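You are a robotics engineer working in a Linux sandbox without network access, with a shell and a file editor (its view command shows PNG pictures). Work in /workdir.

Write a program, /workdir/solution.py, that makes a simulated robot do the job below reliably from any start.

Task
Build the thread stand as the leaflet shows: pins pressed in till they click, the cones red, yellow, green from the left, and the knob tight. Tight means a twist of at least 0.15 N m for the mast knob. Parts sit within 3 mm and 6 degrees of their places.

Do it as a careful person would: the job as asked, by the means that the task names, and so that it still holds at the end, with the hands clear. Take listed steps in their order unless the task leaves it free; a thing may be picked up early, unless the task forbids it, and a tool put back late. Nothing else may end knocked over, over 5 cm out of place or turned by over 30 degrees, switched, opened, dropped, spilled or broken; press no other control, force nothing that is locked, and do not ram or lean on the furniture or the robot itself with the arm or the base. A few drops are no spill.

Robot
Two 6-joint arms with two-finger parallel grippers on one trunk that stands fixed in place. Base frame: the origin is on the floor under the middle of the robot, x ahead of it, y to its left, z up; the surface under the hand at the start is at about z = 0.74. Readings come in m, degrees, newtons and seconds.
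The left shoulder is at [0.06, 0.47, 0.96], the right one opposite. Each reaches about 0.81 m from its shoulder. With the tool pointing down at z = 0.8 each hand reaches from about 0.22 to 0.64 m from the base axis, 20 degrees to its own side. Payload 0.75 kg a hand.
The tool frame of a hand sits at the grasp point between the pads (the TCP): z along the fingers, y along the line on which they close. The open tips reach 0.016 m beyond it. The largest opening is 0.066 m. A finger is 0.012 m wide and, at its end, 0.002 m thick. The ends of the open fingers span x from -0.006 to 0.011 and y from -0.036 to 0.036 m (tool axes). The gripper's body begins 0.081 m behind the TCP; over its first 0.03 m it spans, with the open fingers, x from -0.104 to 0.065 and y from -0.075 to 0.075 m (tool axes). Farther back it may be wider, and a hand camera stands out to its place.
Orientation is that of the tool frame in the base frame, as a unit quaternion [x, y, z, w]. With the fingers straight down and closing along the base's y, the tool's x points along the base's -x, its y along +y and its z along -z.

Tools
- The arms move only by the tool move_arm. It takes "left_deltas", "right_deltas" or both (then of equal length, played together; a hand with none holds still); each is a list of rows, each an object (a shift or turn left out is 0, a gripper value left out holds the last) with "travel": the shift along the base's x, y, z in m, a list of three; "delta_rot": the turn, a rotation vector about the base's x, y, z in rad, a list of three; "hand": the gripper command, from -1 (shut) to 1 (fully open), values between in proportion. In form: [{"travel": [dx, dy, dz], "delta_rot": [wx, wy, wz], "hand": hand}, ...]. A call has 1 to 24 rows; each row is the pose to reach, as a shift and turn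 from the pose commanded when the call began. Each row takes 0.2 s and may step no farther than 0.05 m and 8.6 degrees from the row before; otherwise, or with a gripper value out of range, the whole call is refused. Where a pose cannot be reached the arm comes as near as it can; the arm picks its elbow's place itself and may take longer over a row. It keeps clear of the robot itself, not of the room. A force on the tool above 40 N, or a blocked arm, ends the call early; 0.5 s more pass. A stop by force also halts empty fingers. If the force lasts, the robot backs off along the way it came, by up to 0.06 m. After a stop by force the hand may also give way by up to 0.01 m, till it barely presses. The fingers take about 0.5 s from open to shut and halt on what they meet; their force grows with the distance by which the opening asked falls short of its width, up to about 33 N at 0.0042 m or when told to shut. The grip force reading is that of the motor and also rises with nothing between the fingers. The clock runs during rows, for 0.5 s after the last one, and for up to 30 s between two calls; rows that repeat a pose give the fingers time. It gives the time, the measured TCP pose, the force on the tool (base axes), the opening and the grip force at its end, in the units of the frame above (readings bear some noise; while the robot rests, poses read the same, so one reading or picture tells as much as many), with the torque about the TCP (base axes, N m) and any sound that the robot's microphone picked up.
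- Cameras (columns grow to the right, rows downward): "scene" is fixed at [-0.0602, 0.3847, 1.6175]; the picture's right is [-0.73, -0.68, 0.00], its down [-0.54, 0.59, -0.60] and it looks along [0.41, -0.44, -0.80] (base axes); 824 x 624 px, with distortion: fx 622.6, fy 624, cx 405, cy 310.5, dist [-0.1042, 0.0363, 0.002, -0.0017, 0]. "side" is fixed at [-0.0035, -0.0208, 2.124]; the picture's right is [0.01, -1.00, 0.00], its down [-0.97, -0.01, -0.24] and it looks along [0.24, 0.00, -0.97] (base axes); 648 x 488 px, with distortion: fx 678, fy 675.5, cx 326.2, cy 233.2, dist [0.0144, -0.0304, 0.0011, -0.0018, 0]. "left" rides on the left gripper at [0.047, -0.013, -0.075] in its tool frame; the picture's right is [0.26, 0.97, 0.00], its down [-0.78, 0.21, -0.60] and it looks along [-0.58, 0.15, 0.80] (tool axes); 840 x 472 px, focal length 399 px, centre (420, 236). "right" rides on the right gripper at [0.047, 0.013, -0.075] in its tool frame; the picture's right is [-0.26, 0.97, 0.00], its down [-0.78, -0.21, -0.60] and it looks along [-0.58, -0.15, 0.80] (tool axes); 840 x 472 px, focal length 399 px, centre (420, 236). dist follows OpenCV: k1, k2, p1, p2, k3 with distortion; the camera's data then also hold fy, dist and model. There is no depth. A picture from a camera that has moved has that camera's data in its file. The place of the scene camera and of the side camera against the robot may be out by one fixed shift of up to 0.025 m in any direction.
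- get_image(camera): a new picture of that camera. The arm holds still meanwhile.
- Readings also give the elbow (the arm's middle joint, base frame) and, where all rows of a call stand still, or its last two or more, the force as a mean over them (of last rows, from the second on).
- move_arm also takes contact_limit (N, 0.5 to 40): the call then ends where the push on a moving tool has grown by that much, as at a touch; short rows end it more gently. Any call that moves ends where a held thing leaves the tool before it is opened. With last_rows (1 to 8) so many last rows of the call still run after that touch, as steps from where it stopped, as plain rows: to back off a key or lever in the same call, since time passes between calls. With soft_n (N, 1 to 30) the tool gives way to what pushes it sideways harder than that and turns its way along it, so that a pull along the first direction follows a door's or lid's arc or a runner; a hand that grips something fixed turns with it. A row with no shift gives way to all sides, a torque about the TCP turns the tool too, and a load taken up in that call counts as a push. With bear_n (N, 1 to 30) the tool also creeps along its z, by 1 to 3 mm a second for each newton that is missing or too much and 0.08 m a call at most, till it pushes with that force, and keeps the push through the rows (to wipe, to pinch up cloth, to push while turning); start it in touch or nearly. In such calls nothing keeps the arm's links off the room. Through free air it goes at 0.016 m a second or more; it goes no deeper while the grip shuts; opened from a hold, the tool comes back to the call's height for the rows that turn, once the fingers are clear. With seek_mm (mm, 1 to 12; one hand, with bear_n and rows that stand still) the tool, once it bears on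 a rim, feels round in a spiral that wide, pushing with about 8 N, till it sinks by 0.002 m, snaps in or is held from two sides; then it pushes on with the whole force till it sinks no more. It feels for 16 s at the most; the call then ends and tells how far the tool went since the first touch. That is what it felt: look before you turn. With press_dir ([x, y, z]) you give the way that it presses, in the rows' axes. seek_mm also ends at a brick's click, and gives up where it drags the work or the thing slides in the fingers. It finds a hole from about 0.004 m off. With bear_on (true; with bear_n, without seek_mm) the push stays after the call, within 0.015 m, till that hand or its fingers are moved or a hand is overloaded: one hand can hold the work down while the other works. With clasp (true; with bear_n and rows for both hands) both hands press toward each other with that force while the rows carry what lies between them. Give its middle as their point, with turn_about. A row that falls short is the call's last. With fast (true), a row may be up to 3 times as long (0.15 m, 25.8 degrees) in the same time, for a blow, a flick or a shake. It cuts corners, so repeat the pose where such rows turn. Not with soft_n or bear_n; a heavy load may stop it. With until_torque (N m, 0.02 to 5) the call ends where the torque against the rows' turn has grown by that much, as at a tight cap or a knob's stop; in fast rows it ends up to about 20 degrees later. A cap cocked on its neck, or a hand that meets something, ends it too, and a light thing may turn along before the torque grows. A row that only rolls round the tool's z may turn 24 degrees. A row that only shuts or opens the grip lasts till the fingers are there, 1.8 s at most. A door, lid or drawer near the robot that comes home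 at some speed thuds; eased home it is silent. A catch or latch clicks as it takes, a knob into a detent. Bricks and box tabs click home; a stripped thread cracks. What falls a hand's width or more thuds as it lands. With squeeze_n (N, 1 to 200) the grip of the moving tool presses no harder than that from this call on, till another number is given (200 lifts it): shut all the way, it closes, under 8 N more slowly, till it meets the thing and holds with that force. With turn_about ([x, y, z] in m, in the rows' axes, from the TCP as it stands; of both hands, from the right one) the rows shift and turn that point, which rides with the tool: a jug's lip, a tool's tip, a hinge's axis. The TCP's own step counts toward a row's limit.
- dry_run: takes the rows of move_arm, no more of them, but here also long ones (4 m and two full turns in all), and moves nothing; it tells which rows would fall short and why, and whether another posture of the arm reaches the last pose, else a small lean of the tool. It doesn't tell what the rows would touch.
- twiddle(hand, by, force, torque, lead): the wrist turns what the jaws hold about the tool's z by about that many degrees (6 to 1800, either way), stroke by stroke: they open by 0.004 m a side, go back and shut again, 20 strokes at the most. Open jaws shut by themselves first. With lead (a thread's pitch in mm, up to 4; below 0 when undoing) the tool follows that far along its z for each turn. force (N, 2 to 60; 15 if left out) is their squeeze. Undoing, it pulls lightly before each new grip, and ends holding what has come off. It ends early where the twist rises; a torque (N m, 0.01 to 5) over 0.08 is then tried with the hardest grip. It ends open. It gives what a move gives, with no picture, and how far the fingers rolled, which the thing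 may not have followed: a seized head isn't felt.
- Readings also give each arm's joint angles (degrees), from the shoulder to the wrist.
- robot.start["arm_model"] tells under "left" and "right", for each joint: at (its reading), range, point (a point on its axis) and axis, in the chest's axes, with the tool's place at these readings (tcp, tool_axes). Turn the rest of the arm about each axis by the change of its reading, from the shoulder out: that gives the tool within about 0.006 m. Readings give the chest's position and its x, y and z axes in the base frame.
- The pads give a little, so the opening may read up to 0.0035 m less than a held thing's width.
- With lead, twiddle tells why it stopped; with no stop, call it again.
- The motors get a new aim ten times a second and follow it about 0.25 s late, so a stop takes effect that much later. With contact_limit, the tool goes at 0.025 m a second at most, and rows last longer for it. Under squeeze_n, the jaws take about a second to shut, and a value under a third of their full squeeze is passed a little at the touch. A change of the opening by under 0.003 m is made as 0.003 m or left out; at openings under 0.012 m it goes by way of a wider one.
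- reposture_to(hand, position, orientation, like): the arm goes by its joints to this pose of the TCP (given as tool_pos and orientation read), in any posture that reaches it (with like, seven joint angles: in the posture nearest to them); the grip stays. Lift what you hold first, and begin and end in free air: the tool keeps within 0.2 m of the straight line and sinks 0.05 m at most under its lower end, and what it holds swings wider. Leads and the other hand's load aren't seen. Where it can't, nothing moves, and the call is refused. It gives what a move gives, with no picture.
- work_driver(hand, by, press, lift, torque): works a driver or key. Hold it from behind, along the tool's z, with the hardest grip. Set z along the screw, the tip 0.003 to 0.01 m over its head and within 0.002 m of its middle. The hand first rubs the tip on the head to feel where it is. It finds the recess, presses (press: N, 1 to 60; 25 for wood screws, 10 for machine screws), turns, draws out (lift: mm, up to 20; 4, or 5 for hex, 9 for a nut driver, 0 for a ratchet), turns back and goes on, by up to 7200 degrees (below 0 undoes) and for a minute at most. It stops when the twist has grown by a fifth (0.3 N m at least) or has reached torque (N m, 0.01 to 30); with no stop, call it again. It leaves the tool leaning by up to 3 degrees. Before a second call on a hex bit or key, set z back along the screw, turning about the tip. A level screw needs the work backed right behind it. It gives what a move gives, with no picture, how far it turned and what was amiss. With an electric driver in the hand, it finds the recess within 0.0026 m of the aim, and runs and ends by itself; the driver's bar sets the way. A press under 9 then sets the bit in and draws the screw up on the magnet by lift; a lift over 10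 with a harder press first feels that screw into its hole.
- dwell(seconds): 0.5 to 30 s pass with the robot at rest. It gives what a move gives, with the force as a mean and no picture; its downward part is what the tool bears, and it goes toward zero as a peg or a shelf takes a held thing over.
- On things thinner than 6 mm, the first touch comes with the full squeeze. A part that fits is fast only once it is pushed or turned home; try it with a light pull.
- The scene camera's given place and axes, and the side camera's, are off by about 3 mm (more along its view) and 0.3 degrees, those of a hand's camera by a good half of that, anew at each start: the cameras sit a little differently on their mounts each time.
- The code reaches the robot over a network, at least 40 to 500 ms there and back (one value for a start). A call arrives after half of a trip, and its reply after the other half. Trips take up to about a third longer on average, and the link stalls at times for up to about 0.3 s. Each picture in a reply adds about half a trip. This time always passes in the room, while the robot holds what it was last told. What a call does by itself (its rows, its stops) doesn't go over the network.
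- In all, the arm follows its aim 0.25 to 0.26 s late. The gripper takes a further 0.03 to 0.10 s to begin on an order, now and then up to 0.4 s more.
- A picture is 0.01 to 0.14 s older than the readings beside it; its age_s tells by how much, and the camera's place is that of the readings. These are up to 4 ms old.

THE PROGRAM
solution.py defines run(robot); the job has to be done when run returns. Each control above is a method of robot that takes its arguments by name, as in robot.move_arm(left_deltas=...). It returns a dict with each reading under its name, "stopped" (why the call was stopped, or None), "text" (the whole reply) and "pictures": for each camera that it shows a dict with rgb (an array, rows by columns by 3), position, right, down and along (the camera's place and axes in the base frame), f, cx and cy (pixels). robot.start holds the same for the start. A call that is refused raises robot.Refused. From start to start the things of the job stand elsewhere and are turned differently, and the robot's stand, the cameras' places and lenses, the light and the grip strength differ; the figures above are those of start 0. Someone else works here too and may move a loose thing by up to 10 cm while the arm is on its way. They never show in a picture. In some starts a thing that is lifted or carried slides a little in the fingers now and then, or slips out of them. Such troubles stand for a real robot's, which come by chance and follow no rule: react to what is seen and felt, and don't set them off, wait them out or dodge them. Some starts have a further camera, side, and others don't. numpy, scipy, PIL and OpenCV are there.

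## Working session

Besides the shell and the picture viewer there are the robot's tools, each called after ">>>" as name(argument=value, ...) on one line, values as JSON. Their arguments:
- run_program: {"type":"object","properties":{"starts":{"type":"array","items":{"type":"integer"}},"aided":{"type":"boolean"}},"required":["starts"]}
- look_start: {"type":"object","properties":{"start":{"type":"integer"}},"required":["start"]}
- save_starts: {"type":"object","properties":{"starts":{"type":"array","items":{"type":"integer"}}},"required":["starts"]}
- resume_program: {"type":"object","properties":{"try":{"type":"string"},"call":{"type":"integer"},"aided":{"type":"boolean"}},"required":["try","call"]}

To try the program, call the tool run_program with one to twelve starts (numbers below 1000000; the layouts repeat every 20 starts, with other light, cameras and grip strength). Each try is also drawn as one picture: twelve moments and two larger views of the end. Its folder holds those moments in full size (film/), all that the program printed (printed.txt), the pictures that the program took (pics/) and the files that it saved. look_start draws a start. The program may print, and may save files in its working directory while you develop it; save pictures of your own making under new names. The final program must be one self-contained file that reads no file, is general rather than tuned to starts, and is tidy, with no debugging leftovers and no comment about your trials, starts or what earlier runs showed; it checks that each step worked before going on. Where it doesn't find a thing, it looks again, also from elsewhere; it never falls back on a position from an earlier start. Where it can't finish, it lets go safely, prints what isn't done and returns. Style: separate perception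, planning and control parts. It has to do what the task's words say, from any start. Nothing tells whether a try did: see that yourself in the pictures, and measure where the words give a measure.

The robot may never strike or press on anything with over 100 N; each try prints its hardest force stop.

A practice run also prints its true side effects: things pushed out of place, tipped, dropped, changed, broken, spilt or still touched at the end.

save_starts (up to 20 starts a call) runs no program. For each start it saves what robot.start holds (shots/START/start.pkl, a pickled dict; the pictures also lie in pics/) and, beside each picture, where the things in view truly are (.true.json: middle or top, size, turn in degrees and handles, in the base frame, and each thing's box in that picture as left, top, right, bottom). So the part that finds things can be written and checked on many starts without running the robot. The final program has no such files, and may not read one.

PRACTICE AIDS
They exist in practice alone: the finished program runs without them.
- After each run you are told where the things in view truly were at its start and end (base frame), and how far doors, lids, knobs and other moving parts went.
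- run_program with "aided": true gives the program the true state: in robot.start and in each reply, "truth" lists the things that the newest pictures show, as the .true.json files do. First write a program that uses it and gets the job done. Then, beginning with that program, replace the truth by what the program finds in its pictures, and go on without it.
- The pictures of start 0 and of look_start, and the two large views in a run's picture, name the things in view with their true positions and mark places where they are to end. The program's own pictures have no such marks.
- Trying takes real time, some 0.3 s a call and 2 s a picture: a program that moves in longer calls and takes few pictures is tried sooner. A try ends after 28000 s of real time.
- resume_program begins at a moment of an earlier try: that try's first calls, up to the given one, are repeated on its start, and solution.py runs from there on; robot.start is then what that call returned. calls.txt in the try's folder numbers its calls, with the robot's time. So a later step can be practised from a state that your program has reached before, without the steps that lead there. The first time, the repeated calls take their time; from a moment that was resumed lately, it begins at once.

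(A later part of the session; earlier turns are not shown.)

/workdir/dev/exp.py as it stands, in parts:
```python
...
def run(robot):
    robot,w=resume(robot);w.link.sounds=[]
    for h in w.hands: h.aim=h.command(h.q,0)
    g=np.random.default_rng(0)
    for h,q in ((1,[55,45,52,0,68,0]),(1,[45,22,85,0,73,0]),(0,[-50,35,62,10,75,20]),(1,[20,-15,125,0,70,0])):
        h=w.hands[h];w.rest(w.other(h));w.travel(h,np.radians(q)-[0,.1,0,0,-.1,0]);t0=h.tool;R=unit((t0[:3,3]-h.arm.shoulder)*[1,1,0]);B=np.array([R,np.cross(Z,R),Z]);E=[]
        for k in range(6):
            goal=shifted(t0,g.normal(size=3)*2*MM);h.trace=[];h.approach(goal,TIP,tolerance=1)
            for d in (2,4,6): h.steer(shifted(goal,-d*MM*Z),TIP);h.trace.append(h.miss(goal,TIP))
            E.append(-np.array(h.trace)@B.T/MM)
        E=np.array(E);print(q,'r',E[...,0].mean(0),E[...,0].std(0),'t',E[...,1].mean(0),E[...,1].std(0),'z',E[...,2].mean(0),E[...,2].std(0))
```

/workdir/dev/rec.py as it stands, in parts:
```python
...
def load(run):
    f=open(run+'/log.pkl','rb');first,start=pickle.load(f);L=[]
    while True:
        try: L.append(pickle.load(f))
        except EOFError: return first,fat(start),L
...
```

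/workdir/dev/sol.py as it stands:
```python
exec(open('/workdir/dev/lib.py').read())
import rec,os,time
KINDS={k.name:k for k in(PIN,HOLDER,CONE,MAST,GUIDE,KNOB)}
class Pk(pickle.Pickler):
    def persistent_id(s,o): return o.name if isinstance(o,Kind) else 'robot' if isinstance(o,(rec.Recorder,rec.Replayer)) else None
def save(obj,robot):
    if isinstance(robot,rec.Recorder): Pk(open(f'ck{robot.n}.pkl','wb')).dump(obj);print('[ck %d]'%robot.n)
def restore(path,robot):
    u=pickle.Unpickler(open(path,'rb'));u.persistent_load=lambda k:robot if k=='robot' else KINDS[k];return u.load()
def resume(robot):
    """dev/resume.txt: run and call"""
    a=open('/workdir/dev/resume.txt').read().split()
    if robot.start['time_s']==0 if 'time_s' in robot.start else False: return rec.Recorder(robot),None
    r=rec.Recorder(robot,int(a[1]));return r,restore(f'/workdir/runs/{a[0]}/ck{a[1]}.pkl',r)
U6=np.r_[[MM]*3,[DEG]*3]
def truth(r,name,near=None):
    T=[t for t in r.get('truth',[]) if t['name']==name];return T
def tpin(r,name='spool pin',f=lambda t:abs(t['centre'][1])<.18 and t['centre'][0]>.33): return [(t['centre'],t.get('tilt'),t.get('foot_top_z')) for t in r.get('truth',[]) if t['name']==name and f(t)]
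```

```bash
cd /workdir; cat src/80_steps.py; cat dev/lib.py dev/rec.py dev/lg.py dev/exp_pins.py
```

```text
# ==================================================================================================
# Handling parts
# ==================================================================================================

HOVER = 12 * MM                           # over the height at which a part would first touch

# Where a part is to end, by how much it is lowered onto that from the first touch, what it is
# put on, and whether it may sit turned about its axis.
Seat = namedtuple("Seat", "pose depth base repeat")


def seat_poses(seat):
    return [seat.pose @ t for t in turns(seat.repeat)]


def aligned(seat, near):
    """The way of sitting in a seat that is nearest to a pose."""
    angle = heading(inverse(seat.pose) @ near)
    return seat.pose @ pose(rotation=turn(Z * (angle - wrapped(angle, seat.repeat) if seat.repeat else angle)))


def choose_transfer(work, parts, seat, limit=np.inf):
    """The best hand, part and grasp for bringing one of some parts to a seat."""
    best = None
    for part in parts:
        solids = [s for s in work.things(part)]
        for hand in sorted(work.hands, key=lambda hand: norm(hand.arm.shoulder - part.place)):
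            best = plan_transfer(hand, part, seat_poses(seat), seat.depth + HOVER, solids, limit) or best
            limit = limit if best is None else best.cost
    return best


def sight(work, views, part, doubt, least=0.4):
    """Finds a part near where it is thought to be, and notes its pose."""
    fit = fit_part(work.screened(views, part), part.kind, part.pose, doubt, (12, 8, 5, 3, 2))
    print("   sight", part.name, round(match(fit), 2), fit.expected, gap(fit.pose, part.pose) / TWIST_UNITS, [v.is_placed for v in views])  # DEBUG
    show(views, part.kind, fit.pose)  # DEBUG
    if match(fit) < least:
        raise Setback(f"the {part.name} is not where it should be")
    part.pose = fit.pose


def pick(work, transfer):
    """Takes a close look at a part, grips it and lifts it."""
    hand, part, grasp = transfer.hand, transfer.part, transfer.grasp
    in_part = inverse(part.pose) @ transfer.pick
    work.rest(work.other(hand))
    hand.set_fingers(FULL_OPENING)
    work.travel(hand, hand.arm.joints(backed(transfer.pick), 3 * DEG))
    sight(work, [work.look(hand)], part, spread([2, 2, 0.4], [0.3, 0.3, 2]))
    tool = part.pose @ in_part
    hand.set_fingers(grasp.opening)
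    hand.glide(backed(tool, 55 * MM))
    hand.settle(backed(tool, 55 * MM), tolerance=hand.ROUGH)
    hand.glide(backed(tool, 2 * MM))
    hand.settle(tool, tolerance=(0.8, 0.8, 1, 1, 1, 1.5))
    hand.ease()
    hand.set_fingers(0, SQUEEZE.get(part.kind.name, 200))
    print("   width", hand.opening, "hold err", gap(inverse(hand.tool) @ part.pose, inverse(in_part)) / TWIST_UNITS)  # DEBUG
    if not -5 * MM < hand.opening - grasp.width < 4 * MM:
        raise Setback(f"the fingers closed to {hand.opening / MM:.0f} mm on the {part.name}")
    hold = inverse(hand.tool) @ part.pose
    hand.load, hand.hold = part, shifted(hold, (inverse(in_part) - hold)[1, 3] * Y)
    hand.glide(shifted(hand.tool, LIFT * Z), 7 * MM)


SQUEEZE = {"cone": 20}


def watch(work, hand, targets, tools, count=2):
    """Pictures by the other hand, from different sides, of some points beside a hand's working poses."""
    watcher = work.other(hand)
    watcher.set_fingers(FULL_OPENING)
    swollen = [s._replace(half=s.half + 12 * MM) for tool in tools for s in gripper_solids(tool, FULL_OPENING)]
    body = gripper_solids(tools[0], hand.opening)
    screens = [s._replace(half=s.half - 2 * MM) for s in work.things(hand.load) + body[:1] + body[2:]]
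    screens = [s for s in screens if distances(targets, [s]).min() > 0]
    middle, across, sights, views = np.mean(targets, axis=0), tools[0][:3, 1], [], []

    def merit(v):
        way = unit(middle - v.eye)
        flat = unit(way[:2])
        fresh = 1 - abs(flat @ sights[0]) ** 2 if sights else abs(flat @ unit(across[:2]))
        return (3 * np.mean(~blocked(v.eye, targets, screens)) + 1.5 * fresh - 1.2 * abs(way[2] + 0.3)
                - 5 * norm(middle - v.eye) - watcher.arm.strain(v.q))

    choice = [v for distance in (0.17, 0.21, 0.26, 0.33) for v in vantages(
        watcher.arm, middle, distance, watcher.points(), work.things() + swollen, (0, 15, 30, 45))]
    for _ in range(count):
        for best in sorted(choice, key=merit, reverse=True)[:8]:
            path = clear_path(watcher.arm, watcher.q, best.q, watcher.points(), work.obstacles(watcher))
            if path is not None:
                watcher.move(path, 42 * MM)
                views.append(work.look(watcher))
                sights.append(unit((middle - best.eye)[:2]))
                break
    if not views:
        raise Setback(f"the {watcher.name} hand finds no place to watch from")
    return views


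def bring(work, hand, seat, tool):
    """Carries a part to over its seat, and measures how it lies in the fingers."""
    part, hover = hand.load, shifted(tool, (seat.depth + HOVER) * Z)
    work.travel(hand, hand.arm.joints(hover, 3 * DEG))
    mouth = seat.pose[:3, 3] + seat.depth * Z
    targets = mouth + np.outer([1, 6, 14, 22, 30], Z) * MM
    views = watch(work, hand, targets, [hover, tool, backed(tool)]) + [work.look(hand)]
    at_pinch = np.kron(np.eye(2), hand.tool[:3, :3])
    to_part = lever(part.place - carry(hand.tool, PINCH)) @ at_pinch
    sight(work, views, part, to_part @ spread([3, 0.6, 3], [1.2, 5, 1.2]) @ to_part.T)
    hand.hold = inverse(hand.tool) @ part.pose
    return views


def search_offsets():
    """Level offsets around a place, the nearest first."""
    return [np.zeros(3)] + [0.75 * MM * np.sqrt(i) * turn(Z * 2.4 * i) @ X for i in range(1, 12)]


def enter(hand, seat, lead):
    """Lowers a held part by `lead` past the first touch, trying beside the spot if it meets a rim.

    Returns the tool pose for the seated part.
    """
    point, target = hand.hold[:3, 3], aligned(seat, hand.tool @ hand.hold) @ inverse(hand.hold)
    for offset in search_offsets():
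        goal = shifted(target, offset)
        above = shifted(goal, (seat.depth + 3 * MM) * Z)
        if abs(hand.height(above, point)) > 5 * MM:
            hand.glide(shifted(above, 1.5 * MM * Z), 6 * MM)
        hand.settle(above, point)
        print("    peck", offset / MM, hand.miss(above, point) / TWIST_UNITS)  # DEBUG
        if hand.lower(goal, point, seat.depth - lead) < seat.depth - lead:
            return goal
        hand.ease()
    raise Setback(f"the {hand.load.name} does not go on")


def let_go(work, hand, opening):
    """Opens the fingers and backs them off the part."""
    part = hand.load
    hand.ease()
    part.pose, hand.load = hand.tool @ hand.hold, None
    hand.set_fingers(opening)
    hand.glide(backed(hand.tool))
    hand.set_fingers(FULL_OPENING)


def inspect(work, hand, part, guess):
    """Measures a part that has just been let go, with both hands' cameras."""
    part.pose = guess
    sight(work, [work.look(h) for h in work.hands], part, spread(2, 2.5))
    return gap(part.pose, guess)


def press_home(work, pin, seat):
    """Presses on the top of a pin with shut fingertips till it clicks."""
    top = carry(pin.pose, PIN_LENGTH * Z)
    options = []
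    for hand in work.hands:
        for tilt in np.radians([0, 8, 15, 22, 30]):
            point = TIP + 4 * MM * X * min(tilt / (8 * DEG), 1)
            tool = tool_at(top, attitude(hand.arm.outward(top), tilt), point)
            posture = best_posture(hand.arm, [tool], HOVER, 0, work.things(pin))
            if posture:
                options.append((posture.cost + (tilt / (20 * DEG)) ** 2, hand, tool, point))
    _, hand, tool, point = min(options, key=lambda option: option[0])
    work.rest(work.other(hand))
    hand.set_fingers(0)
    work.travel(hand, hand.arm.joints(shifted(tool, 20 * MM * Z), 3 * DEG))
    hand.glide(shifted(tool, 4.5 * MM * Z), 6 * MM)
    hand.settle(shifted(tool, 3 * MM * Z), point)
    if abs(hand.lower(tool, point, -2.5 * MM, lag=3.5 * MM)) > 2.5 * MM:
        raise Setback("the fingertips missed the top of the pin")
    upright = shifted(hand.tool, (seat.pose[:3, 3] - top) * [1, 1, 0])
    clicked = hand.press(upright, point, (12, 18, 23, 27, 31, 34, 36))
    hand.glide(shifted(hand.tool, 30 * MM * Z), 8 * MM)
    hand.set_fingers(FULL_OPENING)
    return clicked


def fit_pin(work, transfer, seat):
    hand, pin = transfer.hand, transfer.part
    goal = enter(hand, seat, 2.7 * MM)
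    hand.lower(goal, PINCH, 5.5 * MM)
    clicked = hand.press(goal, PINCH, (11, 16))
    let_go(work, hand, transfer.grasp.opening)
    inspect(work, hand, pin, shifted(aligned(seat, pin.pose), (0 if clicked else 4.5) * MM * Z))
    if not clicked and not press_home(work, pin, seat):
        raise Setback("the pin did not click")


def slide_on(work, transfer, seat):
    hand = transfer.hand
    goal = enter(hand, seat, 8 * MM)
    height = hand.lower(goal, hand.hold[:3, 3], -4 * MM, 7 * MM, 6 * MM)
    print("   seated at", height / MM)  # DEBUG
    let_go(work, hand, transfer.grasp.opening)
import glob,pickle,sys
for _f in sorted(glob.glob('/workdir/src/*.py')): exec(compile(open(_f).read(),_f,'exec'))
np.set_printoptions(precision=2,suppress=True,linewidth=200)
def draw(view,items,scale=1,mask=True):
    """items: (edges or points, pose, colour)"""
    im=np.uint8(view.rgb[:,:,::-1]).copy()
    if mask:
        cs,_=cv2.findContours(view.hidden,cv2.RETR_LIST,cv2.CHAIN_APPROX_NONE);cv2.drawContours(im,cs,-1,(0,255,255),1)
    if scale!=1: im=cv2.resize(im,None,fx=scale,fy=scale,interpolation=cv2.INTER_CUBIC)
    for e,t,c in items:
        if len(e)==0: continue
        for u in view.project(carry(t,np.asarray(e)[:,:3])):
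            if np.abs(u).max()<5000: cv2.circle(im,tuple(np.int32(np.rint((u+.5)*scale-.5))),1,c,-1)
    return im
def tile(ims,cols,out='/tmp/m.png'):
    H=max(i.shape[0] for i in ims);W=max(i.shape[1] for i in ims)
    ims=[cv2.copyMakeBorder(i,0,H-i.shape[0],0,W-i.shape[1],0) for i in ims]
    while len(ims)%cols: ims.append(np.zeros_like(ims[0]))
    cv2.imwrite(out,np.vstack([np.hstack(ims[i:i+cols]) for i in range(0,len(ims),cols)]))
def up(im): return cv2.rotate(im,cv2.ROTATE_180)
def cviews(run):
    V,T=pickle.load(open('/workdir/'+run+'/cv.pkl','rb'));out=[]
    for n,d in V:
        v=View.__new__(View);v.__dict__=d;v.rgb=np.float32(v.rgb);v.channels={"colour":v.rgb};v.screens=[];v.name=n;out.append(v)
    D={(t['name'],tuple(t['centre'])):t for tt in T if tt for t in tt}
    b=np.array([k[1] for k in D if k[0]=='stand base'][0]);b[2]=.749
    return out,[(k[0],np.array(k[1])-b,t) for k,t in D.items()]
def rect(v,origin,ex,ey,xr,yr,s=6,grid=10):
    """plane picture; xr,yr in mm; ey points up"""
    xs=np.arange(xr[0],xr[1],1/s);ys=np.arange(yr[1],yr[0],-1/s);a,b=np.meshgrid(xs,ys)
    P=origin+(a[...,None]*ex+b[...,None]*ey)*MM;u=np.float32(v.project(P))
    im=np.uint8(np.clip(cv2.remap(v.rgb,u[...,0],u[...,1],cv2.INTER_CUBIC),0,255))[:,:,::-1].copy()
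    if grid:
        for x in range(int(np.ceil(xr[0]/grid))*grid,xr[1],grid):
            for y in range(int(np.ceil(yr[0]/grid))*grid,yr[1],grid):
                cv2.circle(im,(int((x-xr[0])*s),int((yr[1]-y)*s)),2 if x and y else 3,(255,0,0) if x and y else (255,0,255),-1)
    return im
_shown=[0]
def show(views,kind,t):
    """saves crops of the views with the fitted outline"""
    ims=[]
    for v in views:
        e=part_shape(kind)(carry(inverse(t),v.eye))[0].edges
        if not len(e): continue
        u=v.project(carry(t,e[:,:3]));s=v.sees(carry(t,e[:,:3]))
        im=draw(v,[(e[s],t,(0,0,255)),(e[~s],t,(255,128,0))],2,False)
        lo=np.clip(2*u.min(0)-70,0,2*v.size-80).astype(int);hi=np.clip(2*u.max(0)+70,lo+80,2*v.size).astype(int)
        c=up(im[lo[1]:hi[1],lo[0]:hi[0]]);k=min(400/c.shape[0],500/c.shape[1]);ims.append(cv2.resize(c,None,fx=k,fy=k,interpolation=cv2.INTER_AREA))
    if ims and 'runs' in os.getcwd(): _shown[0]+=1;tile(ims,len(ims),'s%03d.jpg'%_shown[0])
import os
"""Development only: records calls, replays them offline, keeps checkpoints."""
import pickle,os,glob,json,time
import numpy as np,cv2
class Refused(Exception): pass
def slim(r):
    r=dict(r)
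    if r.get('pictures'): r['pictures']={c:{**p,'rgb':cv2.imencode('.png',p['rgb'],[cv2.IMWRITE_PNG_COMPRESSION,1])[1]} for c,p in r['pictures'].items()}
    return r
def fat(r):
    r=dict(r)
    if r.get('pictures'): r['pictures']={c:{**p,'rgb':cv2.imdecode(p['rgb'],1)} for c,p in r['pictures'].items()}
    return r
class Recorder:
    def __init__(s,robot,first=0):
        s.r=robot;s.start=robot.start;s.Refused=robot.Refused;s.n=first;s.f=open('log.pkl','wb');pickle.dump((first,slim(s.start)),s.f)
    def __getattr__(s,name):
        def call(**a):
            r=getattr(s.r,name)(**a);s.n+=1;pickle.dump((s.n,name,a,slim(r)),s.f);s.f.flush();s.last=r;return r
        return call
def load(run):
    f=open(run+'/log.pkl','rb');first,start=pickle.load(f);L=[]
    while True:
        try: L.append(pickle.load(f))
        except EOFError: return first,fat(start),L
class End(BaseException): pass
class Replayer:
    Refused=Refused
    def __init__(s,run,at=None):
        first,s.start,s.L=load(run);s.n=first if at is None else at;s.L={c[0]:c for c in s.L}
    def __getattr__(s,name):
        def call(**a):
            s.n+=1
            if s.n not in s.L: raise End('log ends')
            _,nm,b,r=s.L[s.n]
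            if nm!=name or a.keys()!=b.keys(): raise End(f'diverged at {s.n}: {name} {list(a)} vs {nm} {list(b)}')
            s.last=fat(r);return s.last
        return call
import sys;sys.path.insert(0,'/workdir/dev')
from sol import *
first,start,L=rec.load(sys.argv[1]);hand=sys.argv[2];name=sys.argv[3] if len(sys.argv)>3 else 'spool pin'
for n,nm,a,r in L:
    if nm=='get_image': 
        print(n,nm,a,tpin(r,name));continue
    print(n,len(a.get(hand+'_deltas',[])),round(r['time_s'],1),r[hand+'_tool_pos'],r.get(hand+'_mean force',r[hand+'_wrist_force']),r[hand+'_width'],r['stopped'] or '',tpin(r,name))
import sys;sys.path.insert(0,'/workdir/dev')
from sol import *
def run(robot):
    robot,w=resume(robot);w.link.sounds=[]
    for h in w.hands: h.rebase(h.play)
    pins=[]
    for hole in HOLES:
        seat=Seat(pose(hole-PEG_LENGTH*Z),PEG_LENGTH,None,0)
        tr=choose_transfer(w,[p for p in w.parts if p.kind is PIN and not p.is_fitted],seat)
        print(tr.part.name,tr.hand.name,round(tr.cost,2),round(tr.grasp.cost,2),tr.hand.arm.joints(tr.place)/DEG)
        pick(w,tr);bring(w,tr.hand,seat,tr.place);fit_pin(w,tr,seat);tr.part.pose=seat.pose;tr.part.is_fitted=True;pins.append(tr.part)
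        print(tpin(w.link.reading));save((w,pins),robot)
```

```bash
cd /workdir; sed -i "s/for h in w.hands: h.aim=h.command(h.q,0)/for h in w.hands: h.__dict__.pop('play',None);h.aim=h.command(h.q,0)/" dev/exp.py; cat solution.py
```

```text
exec(open('/workdir/dev/exp.py').read())
```

>>> resume_program(try="010_start0", call=43, aided=true)

```text
start 0: the program crashed; ended at 217 s after 100 calls; force stops 1, the hardest at 40 N; side effects: none; picture: runs/025_start0/film.png
truly, at the start (base frame, m): cone holder middle [0.345, -0.22, 0.764], turned -90.0 degrees; serger cone middle [0.412, 0.172, 0.801], turned -51.0 degrees; cone holder middle [0.383, -0.287, 0.764], turned 86.0 degrees; serger cone middle [0.518, 0.277, 0.801], turned 43.0 degrees; cone holder middle [0.345, -0.36, 0.764], turned -90.0 degrees; serger cone middle [0.29, 0.2, 0.801], turned -90.0 degrees; square mast middle [0.43, -0.288, 0.766], turned 2.0 degrees; thread guide middle [0.509, -0.285, 0.763], turned 90.0 degrees; spool pin middle [0.27, -0.22, 0.795], turned -90.0 degrees; spool pin middle [0.27, -0.28, 0.795], turned -90.0 degrees; spool pin middle [0.27, -0.34, 0.795], turned -90.0 degrees; mast knob middle [0.262, 0.267, 0.757], turned 21.0 degrees; stand base middle [0.372, -0.02, 0.772], turned -90.0 degrees; cone stand board middle [0.38, -0.02, 0.751], turned -90.0 degrees; thread stand leaflet middle [0.625, -0.02, 0.883], turned -90.0 degrees
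truly, at the end (base frame, m): cone holder middle [0.345, -0.22, 0.764], turned -90.0 degrees; serger cone middle [0.412, 0.172, 0.801], turned -51.0 degrees; cone holder middle [0.383, -0.287, 0.764], turned 86.0 degrees; serger cone middle [0.518, 0.277, 0.801], turned 43.0 degrees; cone holder middle [0.345, -0.36, 0.764], turned -90.0 degrees; serger cone middle [0.29, 0.2, 0.801], turned -90.0 degrees; square mast middle [0.43, -0.288, 0.766], turned 2.0 degrees; thread guide middle [0.509, -0.285, 0.763], turned 90.0 degrees; spool pin middle [0.27, -0.22, 0.795], turned -90.0 degrees; spool pin middle [0.27, -0.28, 0.795], turned -90.0 degrees; spool pin middle [0.27, -0.34, 0.795], turned -90.0 degrees; mast knob middle [0.262, 0.267, 0.757], turned 21.0 degrees; orange t-shirt middle [0.371, 0.526, 0.777], its own corners (two of the hem, then the upper outer ends) [[0.375, 0.447, 0.746], [0.367, 0.519, 0.746], [0.469, 0.575, 0.746], [0.294, 0.471, 0.746]], the middle of its top edge [0.394, 0.61, 0.75], 20% lying open; dryer basket middle [0.38, 0.523, 0.785], turned 0.0 degrees
[55, 45, 52, 0, 68, 0] r [ 0.38  0.03 -0.22  0.01 -0.45  0.09] [0.58 0.55 0.47 0.31 0.47 0.23] t [ 0.43  0.01 -0.2   0.12  0.04  0.2 ] [0.77 0.69 0.63 0.36 0.31 0.27] z [ 6.16  3.37  0.89 -1.04 -4.18 -5.02] [0.98 1.09 1.02 0.76 1.61 0.97]
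[45, 22, 85, 0, 73, 0] r [ 0.03 -0.45 -0.5  -0.21  0.37  0.11] [0.7  0.6  0.77 0.53 0.55 0.75] t [ 0.5   0.01 -0.09 -0.3  -0.05 -0.11] [0.46 0.44 0.24 0.35 0.33 0.17] z [ 5.18  2.74 -0.04 -1.34 -2.92 -5.25] [1.04 1.13 1.03 1.06 0.92 0.5 ]
Traceback (most recent call last):
  File "<string>", line 8, in run
  File "/workdir/src/70_job.py", line 60, in travel
    hand.move(clear_path(hand.arm, hand.q, q, hand.points(), self.obstacles(hand)), (28 if hand.load else 42) * MM)
    ~~~~~~~~~^^^^^^^^^^^^^^^^^^^^^^^^^^^^^^^^^^^^^^^^^^^^^^^^^^^^^^^^^^^^^^^^^^^^^^^^^^^^^^^^^^^^^^^^^^^^^^^^^^^^^^
  File "/workdir/src/50_control.py", line 136, in move
    self.aim_at(commands, **options)
    ~~~~~~~~~~~^^^^^^^^^^^^^^^^^^^^^
  File "/workdir/src/50_control.py", line 109, in aim_at
    self.send([self.chain.forward(command) for command in [self.aim, *commands]], **options)
    ~~~~~~~~~^^^^^^^^^^^^^^^^^^^^^^^^^^^^^^^^^^^^^^^^^^^^^^^^^^^^^^^^^^^^^^^^^^^^^^^^^^^^^^^
  File "/workdir/src/50_control.py", line 106, in send
    raise Stopped(f"the {self.name} arm {stopped}")
sol.Stopped: the left arm stopped in row 9 (left hand): the force on the tool passed its limit at 40 N (the readings are from after the stop); the commanded pose is now the measured one
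```

```bash
cd /workdir; python dev/lg.py runs/025_start0 left | tail -3; python - <<'E'
import sys;sys.path.insert(0,'/workdir/dev')
from sol import *
first,start,L=rec.load('runs/025_start0')
n,nm,a,r=L[-1];print(r['text']);print(L[-2][3]['left_joint angles'],L[-2][3]['left_tool_pos'])
for row in a['left_deltas']: print(np.array(row['travel'])*1000,np.array(row['delta_rot'])/DEG)
E
```

```text
141 0 211.8 [0.2901, 0.4116, 1.1133] [0.2, 0.0, 0.6] 0.066  []
142 0 214.8 [0.2901, 0.4116, 1.1133] [0.3, 0.0, 0.1] 0.066  []
143 16 217.2 [0.4343, 0.5648, 1.0835] [9.2, 2.9, 1.9] 0.066 stopped in row 9 (left hand): the force on the tool passed its limit at 40 N (the readings are from after the stop); the commanded pose is now the measured one []
time_s: 217.2
left_tool_pos: [0.4343, 0.5648, 1.0835]
left_orientation: [-0.288, 0.955, -0.041, 0.056]
left_wrist_force: [9.2, 2.9, 1.9]
left_wrist_torque: [0.0, -0.28, 0.0]
left_width: 0.066
left_gripper_force: 0.0
left_joint angles: [-16.7, 0.9, 0.0, 84.8, 4.7, 87.9, 16.9]
left_elbow: [0.1221, 0.488, 1.2591]
right_tool_pos: [0.2928, -0.4086, 1.111]
right_orientation: [0.002, 0.999, 0.009, 0.047]
right_wrist_force: [0.1, -1.2, 0.6]
right_wrist_torque: [0.07, 0.1, 0.06]
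right_width: 0.066
right_gripper_force: 0.1
right_joint angles: [15.2, -25.1, 0.0, 105.0, -0.5, 94.7, 15.4]
right_elbow: [-0.011, -0.489, 1.257]
left joints allow a turn about the tool's z of: [190.0, -150.0]
chest position: [0.0001, 0.0001, 0.9601]
chest axes: [[1.0, 0.0, 0.0], [0.0, 1.0, 0.0], [0.0, 0.0, 1.0]]
stops so far: 1, the hardest at 40 N
stopped in row 9 (left hand): the force on the tool passed its limit at 40 N (the readings are from after the stop); the commanded pose is now the measured one
[14.5, -25.3, 0.0, 104.6, -0.2, 95.8, 14.5] [0.2901, 0.4116, 1.1133]
[14.82  5.55  1.07] [-0.67 -0.1   2.82]
[38.39 19.09  0.67] [-1.42 -0.22  7.42]
[70.63 43.94 -1.95] [-2.47 -0.49 13.98]
[98.63 73.22 -6.63] [-3.45 -0.83 20.18]
[122.09 105.94 -13.04] [-4.37 -1.25 26.07]
[140.88 141.2  -20.89] [-5.22 -1.71 31.7 ]
[155.04 178.27 -29.98] [-6.01 -2.23 37.09]
[164.64 216.52 -40.14] [-6.75 -2.8  42.29]
[169.81 255.38 -51.24] [-7.45 -3.4  47.32]
[170.73 294.33 -63.16] [-8.09 -4.05 52.19]
[167.59 332.89 -75.77] [-8.7  -4.72 56.92]
[160.58 370.82 -89.05] [-9.27 -5.43 61.55]
[ 149.97  407.59 -102.85] [-9.8  -6.17 66.06]
[ 140.99  431.41 -112.34] [-10.13  -6.68  69.02]
[ 135.93  443.11 -117.19] [-10.29  -6.94  70.49]
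[ 135.93  443.11 -117.19] [-10.29  -6.94  70.49]
```

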